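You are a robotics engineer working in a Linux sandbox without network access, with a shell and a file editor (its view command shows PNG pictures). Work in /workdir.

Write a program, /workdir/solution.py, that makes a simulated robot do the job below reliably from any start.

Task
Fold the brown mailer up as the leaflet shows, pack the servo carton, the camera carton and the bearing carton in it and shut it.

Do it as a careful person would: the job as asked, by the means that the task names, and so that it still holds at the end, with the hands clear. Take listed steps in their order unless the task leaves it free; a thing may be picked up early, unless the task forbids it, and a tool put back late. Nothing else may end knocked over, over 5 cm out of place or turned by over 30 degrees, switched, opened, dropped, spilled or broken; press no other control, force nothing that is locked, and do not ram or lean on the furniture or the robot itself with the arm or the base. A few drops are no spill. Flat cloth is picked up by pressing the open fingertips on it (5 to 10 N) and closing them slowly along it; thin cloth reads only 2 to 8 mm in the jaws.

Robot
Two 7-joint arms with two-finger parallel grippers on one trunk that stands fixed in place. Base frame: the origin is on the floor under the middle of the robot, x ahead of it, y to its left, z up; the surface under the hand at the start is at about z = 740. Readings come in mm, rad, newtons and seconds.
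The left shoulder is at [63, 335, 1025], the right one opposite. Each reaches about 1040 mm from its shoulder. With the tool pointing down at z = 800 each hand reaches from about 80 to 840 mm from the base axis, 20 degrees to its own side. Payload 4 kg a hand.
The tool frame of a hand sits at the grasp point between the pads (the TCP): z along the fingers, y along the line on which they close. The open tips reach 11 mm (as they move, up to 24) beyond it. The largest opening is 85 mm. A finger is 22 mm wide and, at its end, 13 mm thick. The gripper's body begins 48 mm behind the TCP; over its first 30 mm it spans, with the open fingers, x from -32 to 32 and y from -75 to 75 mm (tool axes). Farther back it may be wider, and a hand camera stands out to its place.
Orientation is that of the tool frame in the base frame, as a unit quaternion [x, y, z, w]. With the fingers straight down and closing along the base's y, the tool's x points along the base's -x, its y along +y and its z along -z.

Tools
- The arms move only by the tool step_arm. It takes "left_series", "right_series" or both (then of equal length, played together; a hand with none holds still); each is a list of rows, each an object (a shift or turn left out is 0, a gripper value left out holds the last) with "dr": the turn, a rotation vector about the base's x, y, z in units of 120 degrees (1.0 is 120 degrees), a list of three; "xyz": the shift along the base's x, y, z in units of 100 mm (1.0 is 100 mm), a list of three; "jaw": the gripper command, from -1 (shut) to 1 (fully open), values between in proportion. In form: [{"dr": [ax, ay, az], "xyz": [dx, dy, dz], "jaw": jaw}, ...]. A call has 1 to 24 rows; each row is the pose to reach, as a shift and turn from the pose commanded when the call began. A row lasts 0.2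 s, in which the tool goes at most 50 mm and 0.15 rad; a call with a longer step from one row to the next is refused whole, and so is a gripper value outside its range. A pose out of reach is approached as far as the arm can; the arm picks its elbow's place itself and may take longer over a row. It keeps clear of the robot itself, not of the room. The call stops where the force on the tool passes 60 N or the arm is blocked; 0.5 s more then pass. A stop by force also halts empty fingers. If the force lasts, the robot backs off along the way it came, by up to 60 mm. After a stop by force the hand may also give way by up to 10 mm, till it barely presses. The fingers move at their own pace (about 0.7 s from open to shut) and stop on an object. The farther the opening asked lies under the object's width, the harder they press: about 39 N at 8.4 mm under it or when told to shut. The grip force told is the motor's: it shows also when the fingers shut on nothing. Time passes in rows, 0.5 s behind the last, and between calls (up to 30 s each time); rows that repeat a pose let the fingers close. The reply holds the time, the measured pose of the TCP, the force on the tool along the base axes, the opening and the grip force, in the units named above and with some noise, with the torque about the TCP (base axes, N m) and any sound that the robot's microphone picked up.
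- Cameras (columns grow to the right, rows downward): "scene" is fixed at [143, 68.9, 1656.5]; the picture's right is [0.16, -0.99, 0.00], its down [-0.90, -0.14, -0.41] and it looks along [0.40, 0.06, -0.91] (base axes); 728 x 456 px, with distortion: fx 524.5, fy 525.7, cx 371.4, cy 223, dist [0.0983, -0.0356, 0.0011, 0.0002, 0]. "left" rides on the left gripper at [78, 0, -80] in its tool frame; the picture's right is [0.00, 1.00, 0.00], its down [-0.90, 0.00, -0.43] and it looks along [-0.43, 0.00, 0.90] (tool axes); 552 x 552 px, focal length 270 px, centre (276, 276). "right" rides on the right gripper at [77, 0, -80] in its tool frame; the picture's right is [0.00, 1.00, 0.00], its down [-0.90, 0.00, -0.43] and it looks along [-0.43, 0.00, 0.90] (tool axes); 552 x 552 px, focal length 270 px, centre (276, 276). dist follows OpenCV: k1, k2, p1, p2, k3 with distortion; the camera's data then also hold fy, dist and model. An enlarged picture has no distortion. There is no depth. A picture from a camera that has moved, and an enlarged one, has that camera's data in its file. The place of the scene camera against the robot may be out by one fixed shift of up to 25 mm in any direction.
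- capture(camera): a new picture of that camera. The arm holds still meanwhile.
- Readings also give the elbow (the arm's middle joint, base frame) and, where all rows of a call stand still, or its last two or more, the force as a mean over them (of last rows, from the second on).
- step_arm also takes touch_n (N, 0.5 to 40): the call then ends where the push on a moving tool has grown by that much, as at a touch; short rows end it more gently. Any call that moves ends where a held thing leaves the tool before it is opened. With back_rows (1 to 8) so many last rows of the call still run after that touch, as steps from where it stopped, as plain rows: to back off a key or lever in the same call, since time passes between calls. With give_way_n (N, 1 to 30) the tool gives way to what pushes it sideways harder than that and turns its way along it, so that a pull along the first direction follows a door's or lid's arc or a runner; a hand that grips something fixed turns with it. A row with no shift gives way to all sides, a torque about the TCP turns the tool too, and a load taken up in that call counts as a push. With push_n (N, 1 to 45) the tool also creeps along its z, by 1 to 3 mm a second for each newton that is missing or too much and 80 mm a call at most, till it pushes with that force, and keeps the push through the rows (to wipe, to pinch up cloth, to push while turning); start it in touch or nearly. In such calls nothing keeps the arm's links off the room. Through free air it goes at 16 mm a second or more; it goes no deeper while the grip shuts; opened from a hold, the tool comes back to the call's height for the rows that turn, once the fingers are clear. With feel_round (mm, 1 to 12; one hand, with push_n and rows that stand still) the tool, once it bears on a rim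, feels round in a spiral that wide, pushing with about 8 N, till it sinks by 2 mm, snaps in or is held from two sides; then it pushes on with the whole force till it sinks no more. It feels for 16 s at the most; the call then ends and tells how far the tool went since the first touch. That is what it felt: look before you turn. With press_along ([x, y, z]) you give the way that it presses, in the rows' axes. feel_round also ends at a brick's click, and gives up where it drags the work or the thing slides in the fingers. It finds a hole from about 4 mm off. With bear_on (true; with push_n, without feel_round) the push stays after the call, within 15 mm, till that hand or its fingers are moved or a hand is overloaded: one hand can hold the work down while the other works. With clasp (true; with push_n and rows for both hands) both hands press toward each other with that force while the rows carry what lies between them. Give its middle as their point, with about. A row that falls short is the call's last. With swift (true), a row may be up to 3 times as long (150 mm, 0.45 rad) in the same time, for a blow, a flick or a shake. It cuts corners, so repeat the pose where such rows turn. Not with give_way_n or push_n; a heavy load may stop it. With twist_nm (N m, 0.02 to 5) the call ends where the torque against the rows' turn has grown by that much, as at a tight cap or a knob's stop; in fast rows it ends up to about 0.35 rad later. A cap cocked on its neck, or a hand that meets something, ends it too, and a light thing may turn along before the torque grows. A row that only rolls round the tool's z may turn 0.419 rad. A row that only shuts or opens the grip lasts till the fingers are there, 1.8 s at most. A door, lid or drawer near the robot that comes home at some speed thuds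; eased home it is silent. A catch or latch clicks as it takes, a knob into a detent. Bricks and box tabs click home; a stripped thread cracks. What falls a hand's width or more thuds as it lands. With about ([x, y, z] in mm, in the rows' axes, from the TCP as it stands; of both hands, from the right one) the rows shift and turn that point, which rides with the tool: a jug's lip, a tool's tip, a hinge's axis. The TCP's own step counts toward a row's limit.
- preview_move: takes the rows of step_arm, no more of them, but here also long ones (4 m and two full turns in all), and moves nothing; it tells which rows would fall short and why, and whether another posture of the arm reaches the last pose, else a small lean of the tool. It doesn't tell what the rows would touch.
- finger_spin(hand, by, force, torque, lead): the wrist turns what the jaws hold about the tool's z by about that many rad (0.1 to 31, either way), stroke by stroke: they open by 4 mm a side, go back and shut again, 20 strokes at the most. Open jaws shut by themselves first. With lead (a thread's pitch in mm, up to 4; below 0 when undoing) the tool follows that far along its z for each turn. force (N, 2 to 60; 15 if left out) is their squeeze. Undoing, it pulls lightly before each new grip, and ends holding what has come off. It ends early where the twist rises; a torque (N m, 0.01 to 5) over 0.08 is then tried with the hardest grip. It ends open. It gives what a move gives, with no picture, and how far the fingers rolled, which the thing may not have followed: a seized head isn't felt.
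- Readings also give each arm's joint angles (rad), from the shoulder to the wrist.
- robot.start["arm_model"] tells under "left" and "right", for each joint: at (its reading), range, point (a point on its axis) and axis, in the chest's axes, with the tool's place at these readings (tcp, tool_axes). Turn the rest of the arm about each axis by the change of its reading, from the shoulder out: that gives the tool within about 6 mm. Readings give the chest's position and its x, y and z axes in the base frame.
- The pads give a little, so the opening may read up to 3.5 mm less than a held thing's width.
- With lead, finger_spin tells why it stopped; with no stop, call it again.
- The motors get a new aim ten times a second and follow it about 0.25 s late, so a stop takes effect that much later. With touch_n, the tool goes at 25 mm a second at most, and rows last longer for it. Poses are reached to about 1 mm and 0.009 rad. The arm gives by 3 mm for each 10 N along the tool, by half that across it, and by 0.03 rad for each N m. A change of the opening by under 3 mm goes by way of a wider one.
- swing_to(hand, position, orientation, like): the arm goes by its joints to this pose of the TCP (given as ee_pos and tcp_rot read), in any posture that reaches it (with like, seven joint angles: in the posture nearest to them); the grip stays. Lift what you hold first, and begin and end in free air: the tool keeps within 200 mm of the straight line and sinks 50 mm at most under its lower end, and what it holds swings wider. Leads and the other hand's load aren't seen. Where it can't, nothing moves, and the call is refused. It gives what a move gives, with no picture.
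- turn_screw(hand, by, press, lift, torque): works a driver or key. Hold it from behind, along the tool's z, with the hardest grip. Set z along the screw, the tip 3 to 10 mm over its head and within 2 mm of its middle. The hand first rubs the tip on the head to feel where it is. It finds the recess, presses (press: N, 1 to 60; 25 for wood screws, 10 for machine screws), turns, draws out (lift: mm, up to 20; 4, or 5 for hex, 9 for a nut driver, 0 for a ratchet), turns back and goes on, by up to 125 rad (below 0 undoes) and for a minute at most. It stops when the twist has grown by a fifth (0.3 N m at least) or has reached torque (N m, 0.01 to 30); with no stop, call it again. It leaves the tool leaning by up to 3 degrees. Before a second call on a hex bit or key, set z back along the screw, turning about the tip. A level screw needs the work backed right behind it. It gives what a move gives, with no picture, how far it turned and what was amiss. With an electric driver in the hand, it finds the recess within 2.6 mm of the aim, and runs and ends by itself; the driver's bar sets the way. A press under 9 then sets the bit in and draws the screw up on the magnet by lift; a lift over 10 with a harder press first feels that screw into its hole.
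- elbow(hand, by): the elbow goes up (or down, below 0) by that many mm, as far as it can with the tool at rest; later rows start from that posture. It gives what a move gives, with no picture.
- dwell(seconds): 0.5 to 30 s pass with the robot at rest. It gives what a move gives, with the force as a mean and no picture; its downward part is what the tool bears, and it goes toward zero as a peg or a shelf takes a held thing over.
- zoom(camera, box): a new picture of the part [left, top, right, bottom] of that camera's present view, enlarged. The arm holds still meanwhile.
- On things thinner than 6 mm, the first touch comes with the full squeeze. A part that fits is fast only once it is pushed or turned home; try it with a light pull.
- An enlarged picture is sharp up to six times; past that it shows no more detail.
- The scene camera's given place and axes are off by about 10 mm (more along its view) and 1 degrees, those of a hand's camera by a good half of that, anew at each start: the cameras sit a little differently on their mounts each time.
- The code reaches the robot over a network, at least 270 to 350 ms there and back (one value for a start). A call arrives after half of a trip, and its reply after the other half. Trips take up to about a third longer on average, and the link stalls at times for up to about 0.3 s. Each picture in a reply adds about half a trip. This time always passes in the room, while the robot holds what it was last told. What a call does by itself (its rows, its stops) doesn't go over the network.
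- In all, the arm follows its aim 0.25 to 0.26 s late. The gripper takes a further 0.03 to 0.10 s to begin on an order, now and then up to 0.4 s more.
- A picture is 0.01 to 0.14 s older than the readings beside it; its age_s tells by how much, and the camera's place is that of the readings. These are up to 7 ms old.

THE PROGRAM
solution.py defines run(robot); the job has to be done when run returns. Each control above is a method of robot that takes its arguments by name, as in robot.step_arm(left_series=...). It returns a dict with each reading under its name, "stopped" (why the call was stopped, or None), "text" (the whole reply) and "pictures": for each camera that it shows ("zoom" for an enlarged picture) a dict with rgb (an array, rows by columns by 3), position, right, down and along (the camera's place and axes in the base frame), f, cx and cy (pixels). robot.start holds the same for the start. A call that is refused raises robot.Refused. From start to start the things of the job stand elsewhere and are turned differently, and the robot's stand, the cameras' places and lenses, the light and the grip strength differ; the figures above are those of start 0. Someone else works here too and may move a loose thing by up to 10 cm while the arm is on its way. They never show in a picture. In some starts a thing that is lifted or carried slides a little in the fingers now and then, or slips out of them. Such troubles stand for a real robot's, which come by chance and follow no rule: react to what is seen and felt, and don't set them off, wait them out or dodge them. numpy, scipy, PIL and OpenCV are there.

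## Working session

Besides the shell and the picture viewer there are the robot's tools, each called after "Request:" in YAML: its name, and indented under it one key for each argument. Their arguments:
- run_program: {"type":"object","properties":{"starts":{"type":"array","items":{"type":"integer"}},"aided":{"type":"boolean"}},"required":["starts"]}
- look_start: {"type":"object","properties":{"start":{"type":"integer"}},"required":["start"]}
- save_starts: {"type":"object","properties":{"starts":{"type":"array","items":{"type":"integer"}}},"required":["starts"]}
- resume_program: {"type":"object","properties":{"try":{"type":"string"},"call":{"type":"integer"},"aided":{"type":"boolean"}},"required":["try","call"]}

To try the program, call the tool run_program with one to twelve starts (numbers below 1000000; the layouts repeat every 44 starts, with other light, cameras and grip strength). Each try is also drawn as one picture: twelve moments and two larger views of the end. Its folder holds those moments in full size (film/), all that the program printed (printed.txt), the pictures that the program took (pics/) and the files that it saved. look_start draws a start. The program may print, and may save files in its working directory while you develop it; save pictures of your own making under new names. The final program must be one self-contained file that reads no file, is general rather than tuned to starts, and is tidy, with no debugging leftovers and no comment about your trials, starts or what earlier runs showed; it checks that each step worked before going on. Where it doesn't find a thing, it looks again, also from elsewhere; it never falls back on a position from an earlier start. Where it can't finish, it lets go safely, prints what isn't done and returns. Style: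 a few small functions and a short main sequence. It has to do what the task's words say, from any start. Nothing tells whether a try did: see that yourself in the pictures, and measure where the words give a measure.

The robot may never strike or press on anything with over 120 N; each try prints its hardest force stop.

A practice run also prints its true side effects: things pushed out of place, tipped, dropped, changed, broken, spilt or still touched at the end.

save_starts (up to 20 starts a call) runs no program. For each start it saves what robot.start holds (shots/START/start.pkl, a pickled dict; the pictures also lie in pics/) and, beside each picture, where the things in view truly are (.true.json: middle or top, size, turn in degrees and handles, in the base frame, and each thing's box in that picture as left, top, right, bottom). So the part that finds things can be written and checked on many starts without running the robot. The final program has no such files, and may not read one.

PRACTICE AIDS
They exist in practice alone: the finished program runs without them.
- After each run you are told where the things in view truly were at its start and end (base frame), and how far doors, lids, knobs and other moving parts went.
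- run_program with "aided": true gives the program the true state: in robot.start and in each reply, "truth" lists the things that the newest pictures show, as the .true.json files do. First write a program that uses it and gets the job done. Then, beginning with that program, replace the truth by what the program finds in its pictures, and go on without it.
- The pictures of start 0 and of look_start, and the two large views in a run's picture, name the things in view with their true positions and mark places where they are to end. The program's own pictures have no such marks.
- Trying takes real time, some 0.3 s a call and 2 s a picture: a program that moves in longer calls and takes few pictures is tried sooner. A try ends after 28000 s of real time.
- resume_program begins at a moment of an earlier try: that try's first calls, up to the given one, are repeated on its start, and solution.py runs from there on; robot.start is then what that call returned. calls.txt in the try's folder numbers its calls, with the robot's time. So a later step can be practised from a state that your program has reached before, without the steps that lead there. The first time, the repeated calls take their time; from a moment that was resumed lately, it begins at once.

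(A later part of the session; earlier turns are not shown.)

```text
truly, at the start (base frame, mm): brown mailer middle [345.0, 175.0, 741.0], turned -127.0 degrees; servo carton middle [452.0, -59.0, 750.0], turned -147.0 degrees; brown mailer inside top [348.0, 173.0, 742.0], turned -127.0 degrees; camera carton middle [535.0, -111.0, 748.0], turned 174.0 degrees; bearing carton middle [606.0, -52.0, 748.0], turned 29.0 degrees; brown mailer left inner wall middle [454.0, 322.0, 741.0], turned to -0.0 degrees (shut 90.0, open 0.0); brown mailer left wall top middle [435.0, 296.0, 741.0], turned to -0.0 degrees (shut 90.0, open 0.0); brown mailer tuck flap middle [537.0, 33.0, 741.0], turned to -0.0 degrees (shut 90.0, open 0.0); brown mailer right lid wing middle [416.0, -1.0, 741.0], turned to 0.0 degrees (shut 90.0, open 0.0); brown mailer left outer wall middle [415.0, 270.0, 741.0], turned to -0.0 degrees (shut 90.0, open 0.0); gear cover middle [488.0, 478.0, 756.0], turned -90.0 degrees; brown mailer left back ear middle [473.0, 213.0, 741.0], turned to 0.0 degrees (shut 90.0, open 0.0); brown mailer left front ear middle [344.0, 308.0, 741.0], turned to -0.0 degrees (shut 90.0, open 0.0); blue plug middle [479.0, -335.0, 745.0], turned -90.0 degrees; pin cap middle [360.0, 468.0, 752.0], turned 90.0 degrees; brown mailer lid middle [475.0, 79.0, 741.0], turned to -0.0 degrees (shut 90.0, open 0.0)
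truly, at the end (base frame, mm): brown mailer middle [477.0, 155.0, 741.0], turned -76.0 degrees; pin cap middle [360.0, 468.0, 752.0], turned 90.0 degrees; gear arm middle [360.0, 545.0, 757.0], turned -90.0 degrees; pin cap middle [295.0, 468.0, 752.0], turned 90.0 degrees; claw link middle [295.0, 545.0, 757.0], turned -90.0 degrees; parts board middle [410.0, 520.0, 747.0], turned -90.0 degrees; gear cover middle [488.0, 478.0, 756.0], turned -90.0 degrees; right claw finger middle [482.0, 562.0, 764.0], turned -90.0 degrees; brown mailer right wall top middle [498.0, 73.0, 802.0], turned to 85.7 degrees (shut 90.0, open 0.0); brown mailer right front ear middle [469.0, 66.0, 770.0], turned to 89.4 degrees (shut 90.0, open 0.0); brown mailer right outer wall middle [498.0, 70.0, 772.0], turned to 89.6 degrees (shut 90.0, open 0.0); brown mailer right lid wing middle [496.0, 81.0, 777.0], turned to 92.4 degrees (shut 90.0, open 0.0); brown mailer right inner wall middle [497.0, 76.0, 773.0], turned to 93.6 degrees (shut 90.0, open 0.0); brown mailer left wall top middle [456.0, 237.0, 802.0], turned to 88.0 degrees (shut 90.0, open 0.0); brown mailer left outer wall middle [455.0, 239.0, 772.0], turned to 89.5 degrees (shut 90.0, open 0.0); brown mailer front wall middle [427.0, 142.0, 771.0], turned to 89.3 degrees (shut 90.0, open 0.0)
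truly, parts that move: brown mailer left inner wall turns from 90 (shut) to 0 (open) degrees: -0 at the start, -0 to 125.7 on the way, 91.3 at the end; brown mailer left wall top turns from 90 (shut) to 0 (open) degrees: -0 at the start, -3 to 88.8 on the way, 88 at the end; brown mailer tuck flap turns from 90 (shut) to 0 (open) degrees: -0 at the start, -36.1 to 114.7 on the way, 88.4 at the end; brown mailer right lid wing turns from 90 (shut) to 0 (open) degrees: 0 at the start, 0 to 165 on the way, 92.4 at the end; brown mailer left outer wall turns from 90 (shut) to 0 (open) degrees: -0 at the start, -0.1 to 90.6 on the way, 89.5 at the end; brown mailer left back ear turns from 90 (shut) to 0 (open) degrees: 0 at the start, -1 to 146.1 on the way, 91.2 at the end; brown mailer left front ear turns from 90 (shut) to 0 (open) degrees: -0 at the start, -7.7 to 148 on the way, 89.4 at the end; brown mailer lid turns from 90 (shut) to 0 (open) degrees: -0 at the start, -0.3 to 91.2 on the way, 91.1 at the end
The mailer is folded, packed and shut.
```

```bash
cd /workdir && export OMP_NUM_THREADS=1 OPENBLAS_NUM_THREADS=1 && dev/both 085; cmp solution.py dev/final_081.py && echo same; ls -la dev/s.png
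```

```text
same
-rw-r--r-- 1 agent agent 2062298 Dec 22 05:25 dev/s.png
```

View /workdir/dev/s.png

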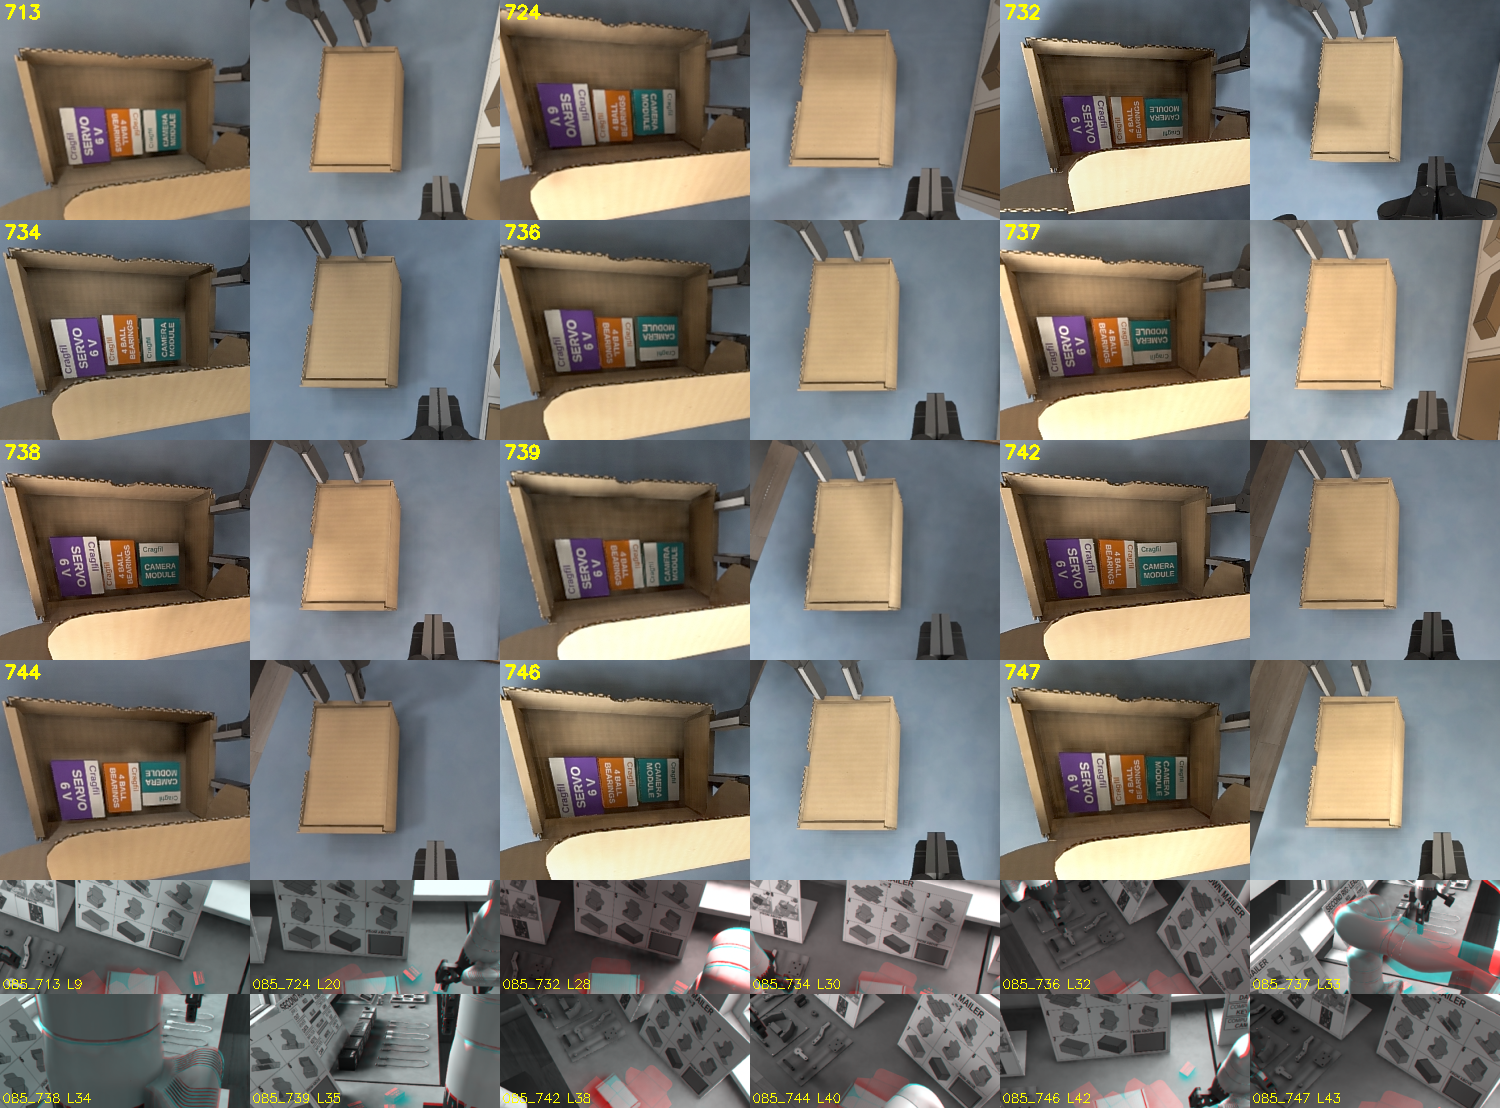

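```bash
cd /workdir && ls; ls -d */085* 085* 2>/dev/null | head -20; cat dev/tail.py; cat dev/both
```

```text
__pycache__
dev
pics
runs
shots
solution.py
start0
runs/085_start713
runs/085_start724
runs/085_start732
runs/085_start734
runs/085_start736
runs/085_start737
runs/085_start738
runs/085_start739
runs/085_start742
runs/085_start744
runs/085_start746
runs/085_start747
import sys,glob
from PIL import Image,ImageDraw
r=sys.argv[1].replace('_','_start'); a,b=int(sys.argv[2]),int(sys.argv[3]); fs=[f for f in sorted(glob.glob('runs/%s/pics/*.png'%r)) if a<=int(f.split('/')[-1][:3])<=b and 'scene' not in f]
w=300; S=Image.new('RGB',(w*5,w*((len(fs)+4)//5)))
for k,f in enumerate(fs):
    im=Image.open(f).convert('RGB').resize((w,w)); ImageDraw.Draw(im).text((5,5),f.split('/')[-1],fill=(255,255,0)); S.paste(im,(k%5*w,k//5*w))
S.save('dev/s.png')
#!/bin/bash
cd /workdir; python3 dev/nudge.py $1; cp dev/s.png dev/s1.png; python3 dev/chk.py $1; python3 -c "
from PIL import Image
a,b=Image.open('dev/s.png'),Image.open('dev/s1.png'); S=Image.new('RGB',(1500,a.height+b.height)); S.paste(a,(0,0)); S.paste(b,(0,a.height)); S.save('dev/s.png')"
```

```bash
cd /workdir && cat runs/085_start747/printed.txt; ls runs/085_start747 runs/085_start747/pics | head -150; wc -l runs/085_start747/calls.txt; grep -n "keep_bearing\|bearing\b" solution.py
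```

```text
square_ends: the left hand has slipped off the mailer
backing off: the left hand has slipped off the mailer
backing off: the left hand has slipped off the mailer
The mailer is folded, packed and shut.
runs/085_start747:
calls.txt
film
film.png
pics
printed.txt
solution.py

runs/085_start747/pics:
000_left.json
000_left.png
000_right.json
000_right.png
000_scene.json
000_scene.png
004_scene.json
004_scene.png
006_left.json
006_left.png
011_left.json
011_left.png
016_left.json
016_left.png
022_right.json
022_right.png
028_right.json
028_right.png
033_right.json
033_right.png
040_right.json
040_right.png
042_right.json
042_right.png
045_right.json
045_right.png
048_right.json
048_right.png
051_right.json
051_right.png
067_right.json
067_right.png
069_right.json
069_right.png
084_right.json
084_right.png
088_left.json
088_left.png
094_right.json
094_right.png
110_right.json
110_right.png
111_scene.json
111_scene.png
116_left.json
116_left.png
123_right.json
123_right.png
133_right.json
133_right.png
134_scene.json
134_scene.png
142_right.json
142_right.png
144_right.json
144_right.png
150_left.json
150_left.png
159_left.json
159_left.png
160_scene.json
160_scene.png
164_right.json
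164_right.png
172_left.json
172_left.png
184_left.json
184_left.png
185_scene.json
185_scene.png
196_right.json
196_right.png
203_right.json
203_right.png
208_right.json
208_right.png
213_left.json
213_left.png
220_left.json
220_left.png
221_scene.json
221_scene.png
224_left.json
224_left.png
231_left.json
231_left.png
232_scene.json
232_scene.png
238_left.json
238_left.png
244_right.json
244_right.png
252_right.json
252_right.png
253_scene.json
253_scene.png
256_right.json
256_right.png
263_right.json
263_right.png
265_scene.json
265_scene.png
268_right.json
268_right.png
276_right.json
276_right.png
277_scene.json
277_scene.png
280_right.json
280_right.png
288_right.json
288_right.png
289_scene.json
289_scene.png
292_right.json
292_right.png
300_right.json
300_right.png
301_scene.json
301_scene.png
306_right.json
306_right.png
312_left.json
312_left.png
322_left.json
322_left.png
323_scene.json
323_scene.png
326_left.json
326_left.png
335_left.json
335_left.png
336_scene.json
336_scene.png
339_left.json
339_left.png
360_left.json
360_left.png
361_scene.json
361_scene.png
366_left.json
637 runs/085_start747/calls.txt
354:CARTONS = {'camera': (46, 46, 16), 'bearing': (50, 36, 16), 'servo': (56, 42, 21)}
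407:               'bearing': (abs(view.greenness - .15) < .3) & orange}
496:        self.bearing, self.post = 0, None
574:            self.other.keep_bearing(renew=bool(why))
645:        self.bearing = force
647:    def keep_bearing(self, renew=False):
648:        if self.bearing and (renew or self.force()[2] < .6 * self.bearing):
652:            self.bear(self.bearing)
656:        if self.bearing:
657:            self.bearing, self.post = 0, None
1127:    hand.keep_bearing()
1131:    if not hand.bearing:
1141:    if not hand.bearing:
1164:        against, bearing = hand.force()[:2] @ hand.rig.mailer.along(out[0], out[1] * hand.side), hand.force()[2]
1165:        if against > 13 and (bearing > 3 or sink == 5):
1167:        sink = min(sink + np.clip(6 - bearing, 0, 5) / 3, 5)
1168:        if bearing > 2 or (sink == 5 and push > -7):
1211:    for hand in sorted(rig.hands, key=lambda hand: hand.bearing):
1490:    for hand in sorted(rig.hands, key=lambda hand: hand.bearing):
1530:        'pack the bearing carton': [(put_in, right, 'bearing', -2, 19.5)],
```

```bash
cd /workdir && sed -n 1,330p solution.py
```

```text
"""Folds the mailer, packs the three cartons into it and shuts it.

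Lengths are in mm and angles in degrees; heights count from the table top. The mailer's own
frame lies in the middle of its floor, with x toward the lid and y to the left.
"""
import contextlib
import itertools
import re

import cv2
import numpy as np
from scipy.spatial.transform import Rotation

TABLE = np.array([0, 0, 740.0])
SIDE = {'left': 1, 'right': -1}


class Failed(Exception):
    """A step did not work; the text says what is not done."""


# ---------------------------------------------------------------- geometry

def vec(*values):
    return np.array(values, float)


def unit(vector):
    return vector / np.linalg.norm(vector)


def sin(angle):
    return np.sin(np.radians(angle))


def cos(angle):
    return np.cos(np.radians(angle))


def wrap(angle, period=360):
    return (angle + period / 2) % period - period / 2


def turn(rotation_vector):
    return cv2.Rodrigues(np.radians(vec(*rotation_vector)))[0]


def grid(*axes):
    return np.stack(np.meshgrid(*axes, indexing='ij'), -1).reshape(-1, len(axes)).astype(float)


def place(points, spots):
    """Points of a thing in the base frame, for one (x, y, yaw) of the thing or for many."""
    x, y, yaw = np.moveaxis(np.asarray(spots, float)[..., None], -2, 0)
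    px, py, pz = np.asarray(points, float).T
    return np.stack(np.broadcast_arrays(x + cos(yaw) * px - sin(yaw) * py,
                                        y + sin(yaw) * px + cos(yaw) * py, pz), -1)


def pose(x, y, z, lean_x=0, lean_y=0, azimuth=180, gap=0):
    """A hand's pose: where its fingertips are, the way the tool's back leans, the side its
    camera is on, and the opening of the fingers."""
    return vec(x, y, z, lean_x, lean_y, azimuth, gap)


def shift(x=0, y=0, z=0):
    return vec(x, y, z, 0, 0, 0, 0)


def with_gap(q, gap):
    return vec(*q[:6], gap)


class Frame:
    """The place of a thing on the table."""

    def __init__(self, x, y, yaw):
        self.spot = vec(x, y, yaw)

    def along(self, x, y):
        return place([(x, y, 0)], (0, 0, self.spot[2]))[0, :2]

    def at(self, x, y, z, lean_x=0, lean_y=0, azimuth=180, gap=0):
        """A hand's pose that is given in this frame."""
        return pose(*place([(x, y, z)], self.spot)[0], *self.along(lean_x, lean_y),
                    azimuth + self.spot[2], gap)

    def local(self, spot):
        """The x and y of a place in this frame."""
        return place([(*(spot - self.spot)[:2], 0)], (0, 0, -self.spot[2]))[0, :2]

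    def near(self, spot, mm, degrees):
        error = self.spot - spot
        return np.hypot(*error[:2]) < mm and abs(wrap(error[2])) < degrees


# ---------------------------------------------------------------- the mailer

def list_panels():
    """name: (the panel it hangs on, the way it points, how far out its crease is, outline)"""
    def scaled(points, sx, sy):
        return [(sx * x, sy * y) for x, y in points]

    def across(points):
        return points + scaled(points[::-1], 1, -1)

    def lengthwise(points):
        return points + scaled(points[::-1], -1, 1)

    panels = {
        'floor': (None, (0, 0), 0, across([(-51.2, 87.2), (51.2, 87.2)])),
        'front': ('floor', (-1, 0), 51.2, across(
            [(-51.2, 84.6), (-111.8, 84.6), (-111.8, 11.3), (-106, 9.5), (-101.5, 3)])),
        'back': ('floor', (1, 0), 51.2, across([(51.2, 84.6), (111.7, 84.6)])),
        'lid': ('back', (1, 0), 111.7, across([(111.7, 77.7), (211.4, 77.7)])),
        'tuck': ('lid', (1, 0), 211.4, across(
            [(211.4, 72.8), (244, 72.8), (252.5, 70.7), (259.7, 65.7), (264, 59.5), (266, 51)]))}
    ear = [(54.5, 84.6), (55.5, 129), (58.4, 131.4), (94, 131.4), (108.4, 106.8), (109.8, 84.6)]
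    wing = [(115, 77.7), (115.5, 84), (119.7, 95.5), (124.9, 103.1), (132.3, 111), (143.1, 120),
            (155.5, 128.8), (187, 128.8), (206, 77.7)]
    for side, s in SIDE.items():
        for name, parent, crease, outline in (
                ('front ear', 'front', 84.6, scaled(ear, -1, 1)),
                ('back ear', 'back', 84.6, ear),
                ('wing', 'lid', 77.7, wing),
                ('outer', 'floor', 87.2, lengthwise([(52.6, 87.2), (52.6, 147.8)])),
                ('ridge', side + ' outer', 147.8, lengthwise([(48.7, 147.8), (48.7, 153.2)])),
                ('inner', side + ' ridge', 153.2,
                 lengthwise([(48.5, 153.2), (45.5, 212), (10, 212), (8, 214.5)]))):
            panels[f'{side} {name}'] = (parent, (0, s), crease, scaled(outline, 1, s))
    return panels


def rim_of(outline, spacing=7):
    """Points along an outline, each with the direction that points out of it."""
    corners = np.c_[outline, np.ones(len(outline))]
    up = (0, 0, np.sign(cv2.contourArea(np.float32(outline), oriented=True)))
    points, outward = [], []
    for a, b in zip(corners, np.roll(corners, -1, 0)):
        length = np.linalg.norm(b - a)
        count = int(length / spacing)
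        points += [a + (b - a) * (k + .5) / count for k in range(count)]
        outward += [np.cross(b - a, up) / length] * count
    return np.array(points), np.array(outward)


PANELS = list_panels()
RIMS = {name: rim_of(panel[3]) for name, panel in PANELS.items()}
CREASES = list(PANELS)[1:]


class Mailer(Frame):
    """The mailer's place and the angles of its creases, as last seen and as expected."""

    def __init__(self, x, y, yaw, angles=None):
        super().__init__(x, y, yaw)
        self.angles = dict.fromkeys(CREASES, 0.0) | (angles or {})
        self.expected = dict.fromkeys(CREASES, (0, .3))

    def expect(self, angles, doubt):
        self.angles.update(angles)
        self.expected.update({name: (angle, doubt) for name, angle in angles.items()})

    def hinged(self):
        """The turn and shift of each panel from where it lies in the flat blank."""
        moves = {'floor': (np.eye(3), np.zeros(3))}
        for name in CREASES:
            parent, (dx, dy), crease, _ = PANELS[name]
            fold, hinge = turn(vec(dy, -dx, 0) * self.angles[name]), vec(dx * crease, dy * crease, 1)
            turned, shifted = moves[parent]
            moves[name] = turned @ fold, shifted + turned @ (hinge - fold @ hinge)
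        return moves

    def outlines(self):
        return [place(np.c_[PANELS[name][3], np.ones(len(PANELS[name][3]))] @ turned.T + shifted, self.spot)
                for name, (turned, shifted) in self.hinged().items()]

    def rim(self, out=0.0, up=0.0):
        """The edge points of all panels in the mailer's frame, moved out of and off each panel."""
        return np.vstack([(RIMS[name][0] + out * RIMS[name][1] + (0, 0, up)) @ turned.T + shifted
                          for name, (turned, shifted) in self.hinged().items()])


# ---------------------------------------------------------------- seeing

CARD, MAT = 1, -1


class Camera:
    """What is learnt about a camera: the shift and turn of its mount, the shift of its arm's
    readings, and its colour cast."""
    DOUBT = [4, 4, 8, .5, .5, .5, 1.5, 1.5, 1.5]

    def __init__(self):
        self.error, self.cast = np.zeros(9), 0.0


class View:
    """A picture, with its pixels sorted into brown card, blue mat and all else."""

    def __init__(self, picture, camera):
        self.picture, self.camera = picture, camera
        self.axes = np.array([picture['right'], picture['down'], picture['along']])
        self.rgb = cv2.GaussianBlur(np.float32(picture['rgb']), (0, 0), .7) + 4
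        self.warmth = self.rgb[..., 0] - self.rgb[..., 2]
        self.sort_pixels()

    def sort_pixels(self):
        red, green, blue = np.moveaxis(np.log(self.rgb), 2, 0)
        self.tint, self.greenness = red - blue - self.camera.cast, green - (red + blue) / 2
        plain = (abs(self.greenness - .04) < .12) & (self.rgb.max(2) > 30)
        warm = self.tint > np.where(self.rgb[..., 0] > 250, .1, .2)
        self.kind = np.float32(CARD * (plain & warm & (self.tint < 1.2))
                               + MAT * (plain & (self.tint < -.1) & (self.tint > -.8)))

    def local(self, points):
        mount, twist, arm = self.camera.error.reshape(3, 3)
        return (points + (TABLE + arm - self.picture['position'])) @ (turn(twist) @ self.axes).T + mount

    def project(self, points):
        picture, local = self.picture, self.local(points)
        x, y = np.moveaxis(local[..., :2] / np.maximum(local[..., 2:], 10), -1, 0)
        if 'dist' in picture:
            k1, k2, p1, p2, k3 = picture['dist']
            r2 = np.minimum(x * x + y * y, 1.5)
            gain = 1 + r2 * (k1 + r2 * (k2 + r2 * k3))
            x, y = (x * gain + 2 * p1 * x * y + p2 * (r2 + 2 * x * x),
                    y * gain + 2 * p2 * x * y + p1 * (r2 + 2 * y * y))
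        return np.stack([picture['cx'] + picture['f'] * x,
                         picture['cy'] + picture.get('fy', picture['f']) * y], -1) - .5

    def ground(self):
        """Where the line of sight through each pixel meets the table."""
        picture, (rows, columns) = self.picture, np.indices(self.kind.shape)
        rays = np.dstack([columns - picture['cx'], rows - picture['cy'], 0 * rows + picture['f']]) @ self.axes
        eye = picture['position'] - TABLE
        return eye - rays * eye[2] / np.minimum(rays[..., 2:], -1)

    def cover(self, outlines):
        """The pixels that these outlines fill."""
        mask = np.zeros(self.kind.shape, np.uint8)
        for outline in outlines:
            if self.local(outline)[:, 2].min() > 10:
                cv2.fillPoly(mask, [np.int32(self.project(outline) * 16)], 1, shift=4)
        return mask


def read(image, pixels, smooth=False):
    """The image's values at rows of pixels; 0 outside it."""
    return cv2.remap(image, np.float32(pixels), None, cv2.INTER_LINEAR if smooth else cv2.INTER_NEAREST)


def search(views, mailer, spots):
    """Of these places, the one where most of the mailer's edges have card inside and mat outside."""
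    inner, outer, scores = mailer.rim(-10)[::6], mailer.rim(14)[::6], []
    for some in np.array_split(spots, len(spots) // 4000 + 1):
        pairs = [read(view.kind, view.project(place(inner, some)))
                 - read(view.kind, view.project(place(outer, some))) for view in views]
        scores.append((np.hstack(pairs) == CARD - MAT).sum(1))
    return spots[np.hstack(scores).argmax()]


def match_edges(view, mailer, reach):
    """Looks for the step from card to mat near each point of the mailer's expected silhouette.
    Gives the points found, the way out at each, where the step lies that way and how sure it is,
    and the share of the points in sight that were found."""
    points, beside, above = (place(mailer.rim(*by), mailer.spot) for by in ((0, 0), (1, 0), (0, 1)))
    pixels = view.project(points)
    tangent = view.project(points + np.cross(above - points, beside - points)) - pixels
    way = tangent[:, ::-1] * (1, -1) / (np.linalg.norm(tangent, axis=1, keepdims=True) + 1e-9)
    mask = np.float32(view.cover(mailer.outlines()))
    way *= np.diff(read(mask, pixels[:, None] + vec(3, -3)[:, None] * way[:, None]))
    line = pixels[:, None] + np.arange(-reach - 3, reach + 4)[:, None] * way[:, None]
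    kind, warmth = (np.lib.stride_tricks.sliding_window_view(values, 7, 1)
                    for values in (read(view.kind, line), read(view.warmth, line, True)))
    step = (kind[..., 0] == CARD) & (kind[..., 6] == MAT)
    strength = step * (warmth[..., :3].sum(2) - warmth[..., 4:].sum(2))
    best = (strength * np.exp(-np.linspace(-1, 1, 2 * reach + 1) ** 2 / 2)).argmax(1)
    found = np.flatnonzero(strength.max(1) > 40)
    profile = warmth[found, best[found]]
    card_share = ((profile - profile[:, 6:]) / (profile[:, :1] - profile[:, 6:])).clip(0, 1)
    thickness = abs(((view.project(above) - pixels) * way).sum(1))[found]
    offset = best[found] - reach - 3.5 + card_share.sum(1) - thickness
    noise = np.hypot(.5, .5 * view.picture['f'] / view.local(points[found])[:, 2])
    in_sight = way.any(1) & (kind[:, reach, [0, 6]] != 0).all(1)
    return found, way[found], (pixels[found] * way[found]).sum(1) + offset, noise, in_sight.sum()


def fit(views, mailer, cameras=(), reaches=(14, 14, 8, 8, 4, 3, 3)):
    """Moves and bends the mailer, and corrects these cameras, till its edges match the views.
    Gives the share of the visible edges that match, and how far off its place may be."""
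    def put(values):
        mailer.spot = values[:3]
        mailer.angles = dict(zip(CREASES, values[3:]))
        for camera, error in zip(cameras, values[3 + len(CREASES):].reshape(-1, 9)):
            camera.error = error

    def misses(values):
        put(values)
        points = place(mailer.rim(), mailer.spot)
        return np.hstack([((view.project(points[found]) * way).sum(1) - seen) / noise
                          for view, (found, way, seen, noise, _) in zip(views, matches)])

    usual, leeway = np.transpose(list(mailer.expected.values()))
    errors = [camera.error for camera in cameras]
    values = np.hstack([mailer.spot, list(mailer.angles.values()), *errors])
    expected = np.hstack([mailer.spot, usual, *errors])
    doubt = np.hstack([5, 5, 2, leeway, Camera.DOUBT * len(cameras)])
    for reach in reaches:
        matches = [match_edges(view, mailer, reach) for view in views]
        miss = misses(values)
        slopes = np.stack([(misses(values + nudge) - miss) / .01 for nudge in .01 * np.eye(len(values))], 1)
        weighted = slopes.T / (1 + (3 * miss / reach) ** 2)
        spread = np.linalg.inv(weighted @ slopes + np.diag(doubt ** -2))
        values = values - spread @ (weighted @ miss + (values - expected) / doubt ** 2)
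        put(values)
    matched = (abs(miss) < 2.5).sum() / max(sum(match[4] for match in matches), 30)
    return matched, np.sqrt(np.diag(spread)[:3] @ (1, 1, 4))


def likeliest_angle(views, mailer, table, crease, usual):
    """The angle of this crease at which the mailer covers the most card and the least mat, on the table."""
    def evidence(view):
        square = np.ones((7, 7), np.uint8)
        on_table = read(table.support, cells(view.ground())) > 15
        return cv2.erode(view.kind, square).clip(0, 1) * on_table + cv2.dilate(view.kind, square).clip(-1, 0)

    def overlap(angle):
        outlines = Mailer(*mailer.spot, mailer.angles | {crease: angle}).outlines()
        return sum((image * view.cover(outlines)).sum() for view, image in zip(views, images)) - 5 * abs(angle - usual)
```

```bash
cd /workdir && sed -n 330,800p solution.py
```

```text
        return sum((image * view.cover(outlines)).sum() for view, image in zip(views, images)) - 5 * abs(angle - usual)

    images = list(map(evidence, views))
    return max(range(usual % 5, usual + 15, 5), key=overlap)


def learn_casts(views, mailer):
    """Sets each camera's colour cast from the tints of the blank and of the mat around it."""
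    inner, outer = (place(mailer.rim(out), mailer.spot) for out in (-10, 14))
    for camera in {view.camera for view in views}:
        tints = np.hstack([read(view.tint, view.project(np.stack([inner, outer])))
                           for view in views if view.camera is camera])
        card, mat = tints[:, (tints[0] > .1) & (tints[1] < .1) & (tints[1] != 0)]
        if len(mat) > 30:
            camera.cast += (np.median(card) + 2 * np.median(mat)) / 3
    for view in views:
        view.sort_pixels()


# ---------------------------------------------------------------- the table and the cartons

CELL = 5
MAP_X, MAP_Y = np.arange(100, 950, CELL), np.arange(-450, 700, CELL)
MAP = grid(MAP_X, MAP_Y, [0]).reshape(len(MAP_X), len(MAP_Y), 3)
CARTONS = {'camera': (46, 46, 16), 'bearing': (50, 36, 16), 'servo': (56, 42, 21)}


def cells(points):
    return (points[..., 1::-1] - (MAP_Y[0], MAP_X[0])) / CELL


def patches(outlines):
    """The map's cells under these outlines."""
    mask = np.zeros(MAP.shape[:2], np.uint8)
    for outline in outlines:
        cv2.fillPoly(mask, [np.int32(cells(outline).round())], 1)
    return mask


def filled(mask, size):
    """The mask with its holes and bays of less than so many cells filled."""
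    return cv2.morphologyEx(np.uint8(mask), cv2.MORPH_CLOSE, np.ones((size, size), np.uint8))


def depth_in(mask):
    """How far each cell lies inside the mask; below 0 outside it."""
    inside, outside = (cv2.distanceTransform(np.uint8(part), cv2.DIST_L2, 5) for part in (mask > 0, mask == 0))
    return (inside - outside) * CELL


def distance_to(spot):
    return np.linalg.norm(MAP[..., :2] - spot[:2], axis=2)


def mat_seen(views, mailer):
    """The cells where the mat is bare or lies under the mailer, and the mat's front edge."""
    square = np.ones((5, 5), np.uint8)
    bare = np.max([cv2.morphologyEx(np.uint8(read(view.kind, view.project(MAP)) == MAT), cv2.MORPH_OPEN, square)
                   for view in views], 0)
    _, parts = cv2.connectedComponents(filled(bare | patches(mailer.outlines()), 5))
    mat = parts == parts.flat[distance_to(mailer.spot).argmin()]
    front = MAP_X[((mat & bare).sum(1) > 30).argmax()]
    return mat & (MAP[..., 0] >= front), front


def carton_corners(name):
    length, width, height = CARTONS[name]
    return grid((-length / 2, length / 2), (-width / 2, width / 2), (0, height))


def carton_pixels(view, mailer, name):
    """The pixels that show this carton's colour, and those that show the mat or the mailer."""
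    red, _, blue = np.moveaxis(view.rgb, 2, 0)
    tint = view.tint.clip(np.where(red > 250, 0, -9), np.where(blue > 250, 0, 9))  # blown-out white has no tint
    over_mailer = cv2.dilate(view.cover(mailer.outlines()), np.ones((5, 5))) > 0
    orange = tint > np.maximum(1.1 * over_mailer, np.interp(red, [50, 170, 240], [1.6, .8, .15]))
    colours = {'camera': (view.greenness > .14) & (tint < -.15), 'servo': (view.greenness < -.14) & (tint < .2),
               'bearing': (abs(view.greenness - .15) < .3) & orange}
    coloured = filled(colours[name] & (view.rgb.max(2) > 25), 5)
    return np.float32(coloured), np.float32(((view.kind == MAT) | over_mailer) > coloured)


def match_carton(view, coloured, name, near):
    """The place near this one where the view best shows a carton's sides, coloured top and white band."""
    def match(yaw):
        top = place(grid((-length / 2, length / 2), (-width / 2, .18 * width, width / 2), [0]), (0, 0, yaw))[:, :2]
        foot = top + (eye[:2] - top) * height / eye[2]
        template = np.zeros((101, 101, 3), np.uint8)
        for points, layer in zip((np.vstack([top, foot]), top[[0, 1, 3, 4]], top[[1, 2, 4, 5]]), 255 * np.eye(3)):
            cv2.fillConvexPoly(template, cv2.convexHull(np.int32((points[:, ::-1] + 50) * 16)), layer, cv2.LINE_AA, 4)
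        _, score, _, (y, x) = cv2.minMaxLoc(cv2.matchTemplate(np.float32(image), np.float32(template), cv2.TM_CCORR))
        return score / template.sum(), near[0] + x - 20, near[1] + y - 20, yaw

    length, width, height = CARTONS[name]
    eye = view.picture['position'] - TABLE - near
    pixels = view.project(near + grid(range(-70, 71), range(-70, 71), [height])).reshape(141, 141, 2)
    coloured, rgb = read(coloured, pixels, True), read(view.rgb, pixels, True)
    least, most = rgb.min(2), rgb.max(2) + 1
    lit = np.percentile(most[coloured >= coloured.max() / 2], 95)
    image = np.dstack([np.maximum(coloured, 1 - most / np.median(most)) / 2, 1.2 * coloured * most / lit,
                       2 * least / lit - 1.1]).clip(0, 1)
    roughly = max(map(match, range(0, 360, 15)))[3]
    return Frame(*max(map(match, roughly + np.arange(-9, 10, 1.5)))[1:])


def find_carton(view, mailer, name, likely):
    """The place of a carton, or None: an island of its colour. Likely is a map of where it may lie."""
    coloured, ground = carton_pixels(view, mailer, name)
    tops = view.project(MAP + (0, 0, CARTONS[name][2]))
    middle, large = (cv2.boxFilter(read(5 * coloured - .25 * ground, tops), -1, (n, n), normalize=False)
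                     for n in (15, 23))
    island = (cv2.blur(read(coloured, tops), (7, 7)) - (large - middle) / 304 - .15) * likely
    if island.max() < .12:
        return None
    return match_carton(view, coloured, name, MAP.reshape(-1, 3)[island.argmax()])


# ---------------------------------------------------------------- moving

UPPER_ARM, FOREARM = 421, 314


def tip_length(gap):
    """How far the fingertips reach beyond the tool's origin."""
    return np.interp(gap, [0, 21, 43, 64, 85], [24.1, 24.1, 22, 17.9, 11.2])


def tool_axes(q):
    return turn((-q[4], q[3], 0)) @ turn((0, 0, q[5])) @ np.diag([1, -1, -1])


def wrist(q):
    return q[:3] - 334 * tool_axes(q)[:, 2]


def shoulder(side):
    return vec(60, 335 * side, 1025) - TABLE


def arm_line(side, q, out=70):
    """Shoulder, elbow, wrist and fingertips at this pose, with the elbow swung out by this angle."""
    reach = wrist(q) - shoulder(side)
    length, ahead = np.clip(np.linalg.norm(reach), 200, 730), unit(reach)
    along = (length ** 2 + UPPER_ARM ** 2 - FOREARM ** 2) / (2 * length)
    aside = turn(-side * out * ahead) @ unit(vec(0, 0, 1) - ahead[2] * ahead)
    elbow = shoulder(side) + along * ahead + np.sqrt(UPPER_ARM ** 2 - along ** 2) * aside
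    return np.array([shoulder(side), elbow, wrist(q), q[:3]])


def posture(side, q):
    """The joint angles at this pose, with the elbow out so far that the wrist can roll both ways."""
    def joints(out):
        links = np.array([(0, 0, 1), *map(unit, np.diff(arm_line(side, q, out), axis=0))])
        hinges = [vec(0, 1, 0), *np.cross(links[:-1], links[1:]), -tool_axes(q)[:, 1]]
        twists = [np.arctan2(np.cross(a, b) @ link, a @ b) for a, b, link in zip(hinges, hinges[1:], links)]
        bends = np.arccos((links[:-1] * links[1:]).sum(1))
        return np.degrees(np.insert(twists * vec(-side, side, side, side), (1, 2, 3), bends))
    return min(map(joints, (70, 80, 90, 55, 40)), key=lambda angles: max(abs(angles[6]), 165))


class Hand:
    """One arm, moved through fingertip poses."""

    def __init__(self, rig, name):
        self.rig, self.name, self.side = rig, name, SIDE[name]
        self.other = None
        self.bearing, self.post = 0, None
        self.load, self.taken_at = None, None
        self.aim = pose(0, 0, 0, gap=min(self.reading('opening'), 85))
        self.sync()

    def reading(self, key):
        return self.rig.reply[f'{self.name}_{key}']

    def joints(self):
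        return np.degrees(self.reading('joint angles'))

    def force(self):
        return vec(*(self.rig.reply.get(f'{self.name}_mean force') or self.reading('wrist_force')))

    def is_free(self):
        return np.linalg.norm(self.force()) < 2.5

    def tool_frame(self, q):
        axes = tool_axes(q)
        return q[:3] + self.origin() - axes[:, 2] * tip_length(q[6]), axes

    def origin(self):
        return TABLE + self.rig.cameras[self.name].error[6:]

    def measured(self):
        axes = Rotation.from_quat(self.reading('tcp_rot')).as_matrix()
        back, gap = -axes[:, 2], self.aim[6]
        slant = max(np.hypot(*back[:2]), 1e-9)
        lean = back[:2] / slant * np.degrees(np.arctan2(slant, back[2]))
        x, y, _ = turn((-lean[1], lean[0], 0)).T @ axes[:, 0]
        tip = self.reading('ee_pos') - self.origin() - back * tip_length(gap)
        return pose(*tip, *lean, np.degrees(np.arctan2(y, x)), gap)

    def is_at(self, q, within=6):
        return abs(wrap(self.measured() - q))[:6].max() < within

    def sync(self):
        self.aim = self.measured()

    def rows(self, way, mm):
        """The way cut into steps of at most so many mm."""
        rows, start = [], self.aim
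        for end in way:
            end = pose(*end[:5], start[5] + wrap(end[5] - start[5]), end[6])
            length = np.linalg.norm(self.tool_frame(end)[0] - self.tool_frame(start)[0])
            angle = np.hypot(*(end - start)[3:5]) + abs(end - start)[5]
            rows += list(np.linspace(start, end, int(max(length / mm, angle / 8)) + 2)[1:])
            start = end
        return rows

    def play(self, rows, **options):
        origin, axes = self.tool_frame(self.aim)
        series = [{'xyz': list((position - origin) / 100),
                   'dr': list(Rotation.from_matrix(turned @ axes.T).as_rotvec(degrees=True) / 120),
                   'jaw': float(np.clip(q[6] / 42.5 - 1, -1, 1))}
                  for q, (position, turned) in zip(rows, map(self.tool_frame, rows))]
        self.aim = rows[-1]
        return self.rig.call('step_arm', **{f'{self.name}_series': series}, **options)['stopped']

    def move(self, *way, mm=45, rest=0, sync=True):
        """Goes through the poses and rests for so many rows. With sync off, the way goes on
        from the pose last asked for, which keeps up a push."""
        if sync and self.is_free():
            self.sync()
        rows = self.rows(way, mm)
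        rows += rows[-1:] * max(rest, mm > 30)
        stops = 0
        while rows:
            some, rows = rows[:24], rows[24:]
            why = self.play(some)
            if why:
                self.sync()
                self.check_grip()
                stops += 1
                row = re.search(r'row (\d+)', why)
                if stops > 3 or not row or not ('held thing' in why or self.other.name in why):
                    raise Failed(f'the {self.name} hand was {why}')
                rows = self.rows(some[int(row.group(1)) - 1:] + rows, 45)
            self.other.keep_bearing(renew=bool(why))
        if self.is_free() and not self.is_at(self.aim, 4):
            self.sync()

    def lower(self, q):
        """Goes down to this pose, or to just over what the fingers or their load meet before."""
        if self.play(self.rows([q], 5), touch_n=6):
            self.sync()
            self.move(self.aim + shift(z=2 + .3 * self.force()[2]), sync=False)
            self.sync()

    def check_grip(self):
        if self.load and abs(self.reading('opening') - self.taken_at[6]) > 4:
            self.rig.cartons[self.load].spot[:2] = self.aim[:2]
            raise Failed(f'the {self.load} carton is not in the fingers')

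    def placed(self, q):
        """A pose that is given in the mailer's frame, mirrored for the right hand."""
        return self.rig.mailer.at(*(q * vec(1, self.side, 1, 1, self.side, self.side, 1)))

    def work(self, *way, sync=False, **options):
        self.move(*map(self.placed, way), sync=sync, **options)

    def rise(self, height):
        self.sync()
        if self.aim[2] < height - 3:
            self.move(self.aim + shift(z=height - self.aim[2]))

    def travel(self, q, height=0):
        """Goes to a pose by way of this height, and there takes the posture that suits the pose."""
        self.let_go()
        self.rise(height or q[2])
        end = q + shift(z=max(height - q[2], 0))
        joints = posture(self.side, end)
        if abs(joints - self.joints())[6] > 110:
            self.unwind(joints[6])
        self.move(end)
        if not self.is_at(end):
            self.move(end, rest=2)
        if not self.is_at(end):
            raise Failed(f'the {self.name} hand falls short of its aim')
        if abs(joints - self.joints()).max() > 15:
            self.swing(end)
        if height > q[2]:
            self.move(q)

    def swing(self, q):
        """Goes to a pose in free air and to its usual posture, however the arm was wound before."""
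        position, axes = self.tool_frame(q)
        self.rig.call('swing_to', hand=self.name, position=list(position), like=list(np.radians(posture(self.side, q))),
                      orientation=list(Rotation.from_matrix(axes).as_quat()))
        self.sync()

    def unwind(self, roll):
        """Rolls the wrist to this angle; where there is no room for that, nearer to the shoulder."""
        for _ in range(3):
            by = self.side * (posture(self.side, self.aim)[6] - roll)
            try:
                return self.swing(self.aim + pose(0, 0, 0, azimuth=by))
            except Failed:
                self.move(self.aim + shift(*90 * unit(shoulder(self.side)[:2] - self.aim[:2]), 15))

    def lower_elbow(self):
        """Takes the elbow well out, which keeps the wrist from straightening."""
        by = TABLE[2] + arm_line(self.side, self.aim, 85)[1, 2] - self.reading('elbow')[2]
        if by < -30:
            self.rig.call('elbow', hand=self.name, by=by)

    def bear(self, force):
        """Presses down, and keeps pressing while the other hand works."""
        self.play([self.aim] * 6, push_n=force, press_along=[0, 0, -1], bear_on=True)
        self.bearing = force

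    def keep_bearing(self, renew=False):
        if self.bearing and (renew or self.force()[2] < .6 * self.bearing):
            self.sync()
            if self.aim[2] < self.post[2] - 10:
                raise Failed(f'the {self.name} hand has slipped off the mailer')
            self.bear(self.bearing)

    def let_go(self):
        """Takes the fingers straight up from what they press on."""
        if self.bearing:
            self.bearing, self.post = 0, None
            self.rig.call('step_arm', **{f'{self.name}_series': [{'xyz': [0, 0, .4]}]})
            self.sync()

    def view(self):
        return self.rig.view(self.name)


class Rig:
    """The robot, its newest readings and what it knows of the mailer."""

    def __init__(self, robot):
        self.robot, self.reply = robot, robot.start
        self.cameras = {name: Camera() for name in ('left', 'right', 'scene')}
        self.left, self.right = self.hands = Hand(self, 'left'), Hand(self, 'right')
        self.left.other, self.right.other = self.right, self.left
        self.mailer, self.cartons, self.table, self.station = Mailer(0, 0, 0), {}, None, None
        self.clicks = 0

    def call(self, tool, **arguments):
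        try:
            reply = getattr(self.robot, tool)(**arguments)
        except self.robot.Refused as why:
            raise Failed(f'{tool} was refused: {why}') from None
        if 'left_ee_pos' in reply:
            self.reply = reply
        self.clicks += 'click' in reply['text']
        return reply

    def wait(self, seconds):
        self.call('dwell', seconds=seconds)

    def view(self, camera):
        return View(self.call('capture', camera=camera)['pictures'][camera], self.cameras[camera])


# ---------------------------------------------------------------- choosing where to work

def strain(side, poses, spots):
    """By how many mm these poses in the mailer's frame lie beyond an arm's easy reach."""
    wrists = place([wrist(pose(*q)) for q in poses], spots)
    reach = np.linalg.norm(wrists - shoulder(side), axis=-1)
    return np.max([265 - reach, reach - 700, 175 - wrists[..., 0], 0 * reach], 0).max(-1)


class Table:
    """Where things can stand on the mat, where the blank has room, which is also off its front edge,
    and how far it is to the tall things round the mat's back part."""

    def __init__(self, mat, front):
        self.mat = filled(mat, 21)
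        self.support = depth_in(self.mat)
        self.room = depth_in(self.mat | (abs(MAP[..., 0] - (front + 180) / 2) < (front - 140) / 2))
        self.elbow_room = depth_in(self.mat | (MAP[..., 0] < front + 400))
        self.sides_place = place_for_sides(self)
        self.back_place = place_for_back(self, self.sides_place)

    @staticmethod
    def lack(depth, points, spots):
        """By how many mm these points in the mailer's frame lack 8 mm of this support or room."""
        found = read(depth, cells(place([(x, y, 0) for x, y in points], np.reshape(spots, (-1, 3)))), True)
        return np.maximum(8 - found, 0).max(1)


BLANK_CORNERS = [(x, s * y) for s in (1, -1) for x, y in (
    (-112, 100), (-94, 132), (-46, 213), (0, 214), (46, 213), (120, 130), (187, 129), (260, 66), (266, 0))]


def place_for_sides(table):
    """Where the sides are folded and the mailer is packed and shut."""
    spots = grid(range(430, 530, 5), range(60, 280, 5), (8, 12, 16))
    cost = (table.lack(table.support, [(-52, 87), (-52, -87), (-24, 238), (-24, -238)], spots)
            + table.lack(table.room, [(50, 214), (50, -214), (150, 130), (150, -130), (130, 0)], spots)
            + strain(1, [(33, 82, 15, -37)], spots)
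            + strain(-1, [(19, -10, 80, -8), (-9, 16, 80, -8), (94, -15, 150, 0, -22), (-22, -15, 124, 0, -8)], spots)
            + table.lack(table.support, [(-60, -345), (60, -345)], spots) * .15
            + abs(spots - (465, 145, 12)) @ (.08, .03, .3))
    return spots[cost.argmin()]


def place_for_back(table, near):
    """Where the back wall is raised, which needs room beyond the tuck."""
    spots = grid(range(320, 480, 5), range(40, 290, 10), range(0, 50, 5))
    cost = (table.lack(table.support, [(-45, 87), (-45, -87), (-30, -190), (300, -30), (300, 50)], spots)
            + table.lack(table.room, BLANK_CORNERS, spots)
            + strain(1, [(284, 10, 0), (-98, 15, 108, -26)], spots)
            + strain(-1, [(5, -10, 0), (0, -190, 0, 0, -25)], spots)
            + abs(spots - (430, near[1], 5)) @ (.03, .05, .1))
    return spots[cost.argmin()]


def way_between(table, start, end):
    """Places through which the blank gets from one place to another, brushing against the least."""
    def way(bow, turning):
        share = np.linspace(0, 1, 13)[:, None]
        middles = np.array([place([(60, 0, 0)], spot)[0, :2] for spot in (start, end)])
        middle = middles[0] + share * (middles[1] - middles[0]) + sin(180 * share) * bow
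        yaw = start[2] + share * turning
        return np.hstack([middle - 60 * np.hstack([cos(yaw), sin(yaw)]), yaw])

    def cost(option):
        spots = way(*option)
        return (table.lack(table.room, BLANK_CORNERS, spots).sum() + table.lack(table.support, [(30, 0)], spots).sum()
                + strain(-1, [(-53, 0, 50)], spots).max() + .05 * np.hypot(*option[0]) + .2 * abs(option[1]))

    short = wrap(end[2] - start[2])
    turnings = [short, short - 360 * np.sign(short)] if abs(short) > 90 else [short]
    return way(*min(itertools.product(grid(range(-100, 61, 20), range(-100, 101, 20)), turnings), key=cost))


def crowding(hand, work, hold):
    """By how many mm the arms come too near each other at these poses in the mailer's frame."""
    lines = [arm_line(side, hand.rig.mailer.at(*q)) for side, q in ((hand.side, work), (-hand.side, hold))]
    ones, others = (np.linspace(line[:-1], line[1:], 12).reshape(-1, 3) for line in lines)
    return max(140 - np.linalg.norm(ones[:, None] - others, axis=2).min(), 0)


def roles_for_front(rig):
    """The hand that folds the front wall, and the pose in which the other holds the blank meanwhile."""
    def post(y, lean):
        return pose(0, y, 2 + 11 * sin(lean), 0, lean * np.sign(y), 90 * np.sign(y), 65)

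    def cost(option):
        hand, y, lean = option
        s, spot = np.sign(y), rig.mailer.spot
        on_floor = pose(30, -27 * s, 0, 4, 18 * s)
        lifting = [(pose(x, -30 * s, z), on_floor) for x, z in ((-130, 0), (-130, 90), (-70, 50))]
        sweeping = [(pose(x, -45 * s, z), post(y, lean)) for x, z in ((-120, 20), (-50, 50), (-20, 25))]
        return (sum(strain(hand.side, [work], spot) + strain(-hand.side, [hold], spot) + crowding(hand, work, hold)
                    for work, hold in lifting + sweeping)
                + 3 * rig.table.lack(rig.table.support, [(-40, y * 1.05), (40, y * 1.05)], spot)[0]
                - .1 * abs(y) + .1 * lean)

    hand, y, lean = min(itertools.product(rig.hands, (180, -180, 150, -150), (0, 20)), key=cost)
    return hand, post(-hand.side * y, lean)


def easy_azimuth(hand, poses):
    """The azimuth, as near 180 as may be, that keeps the wrist off its stop at these poses."""
    def winding(azimuth):
        return max(158, *[abs(posture(hand.side, hand.placed(pose(*q[:3], azimuth=azimuth)))[6]) for q in poses])

    return min((180, 165, 195, 150, 210), key=winding)
```

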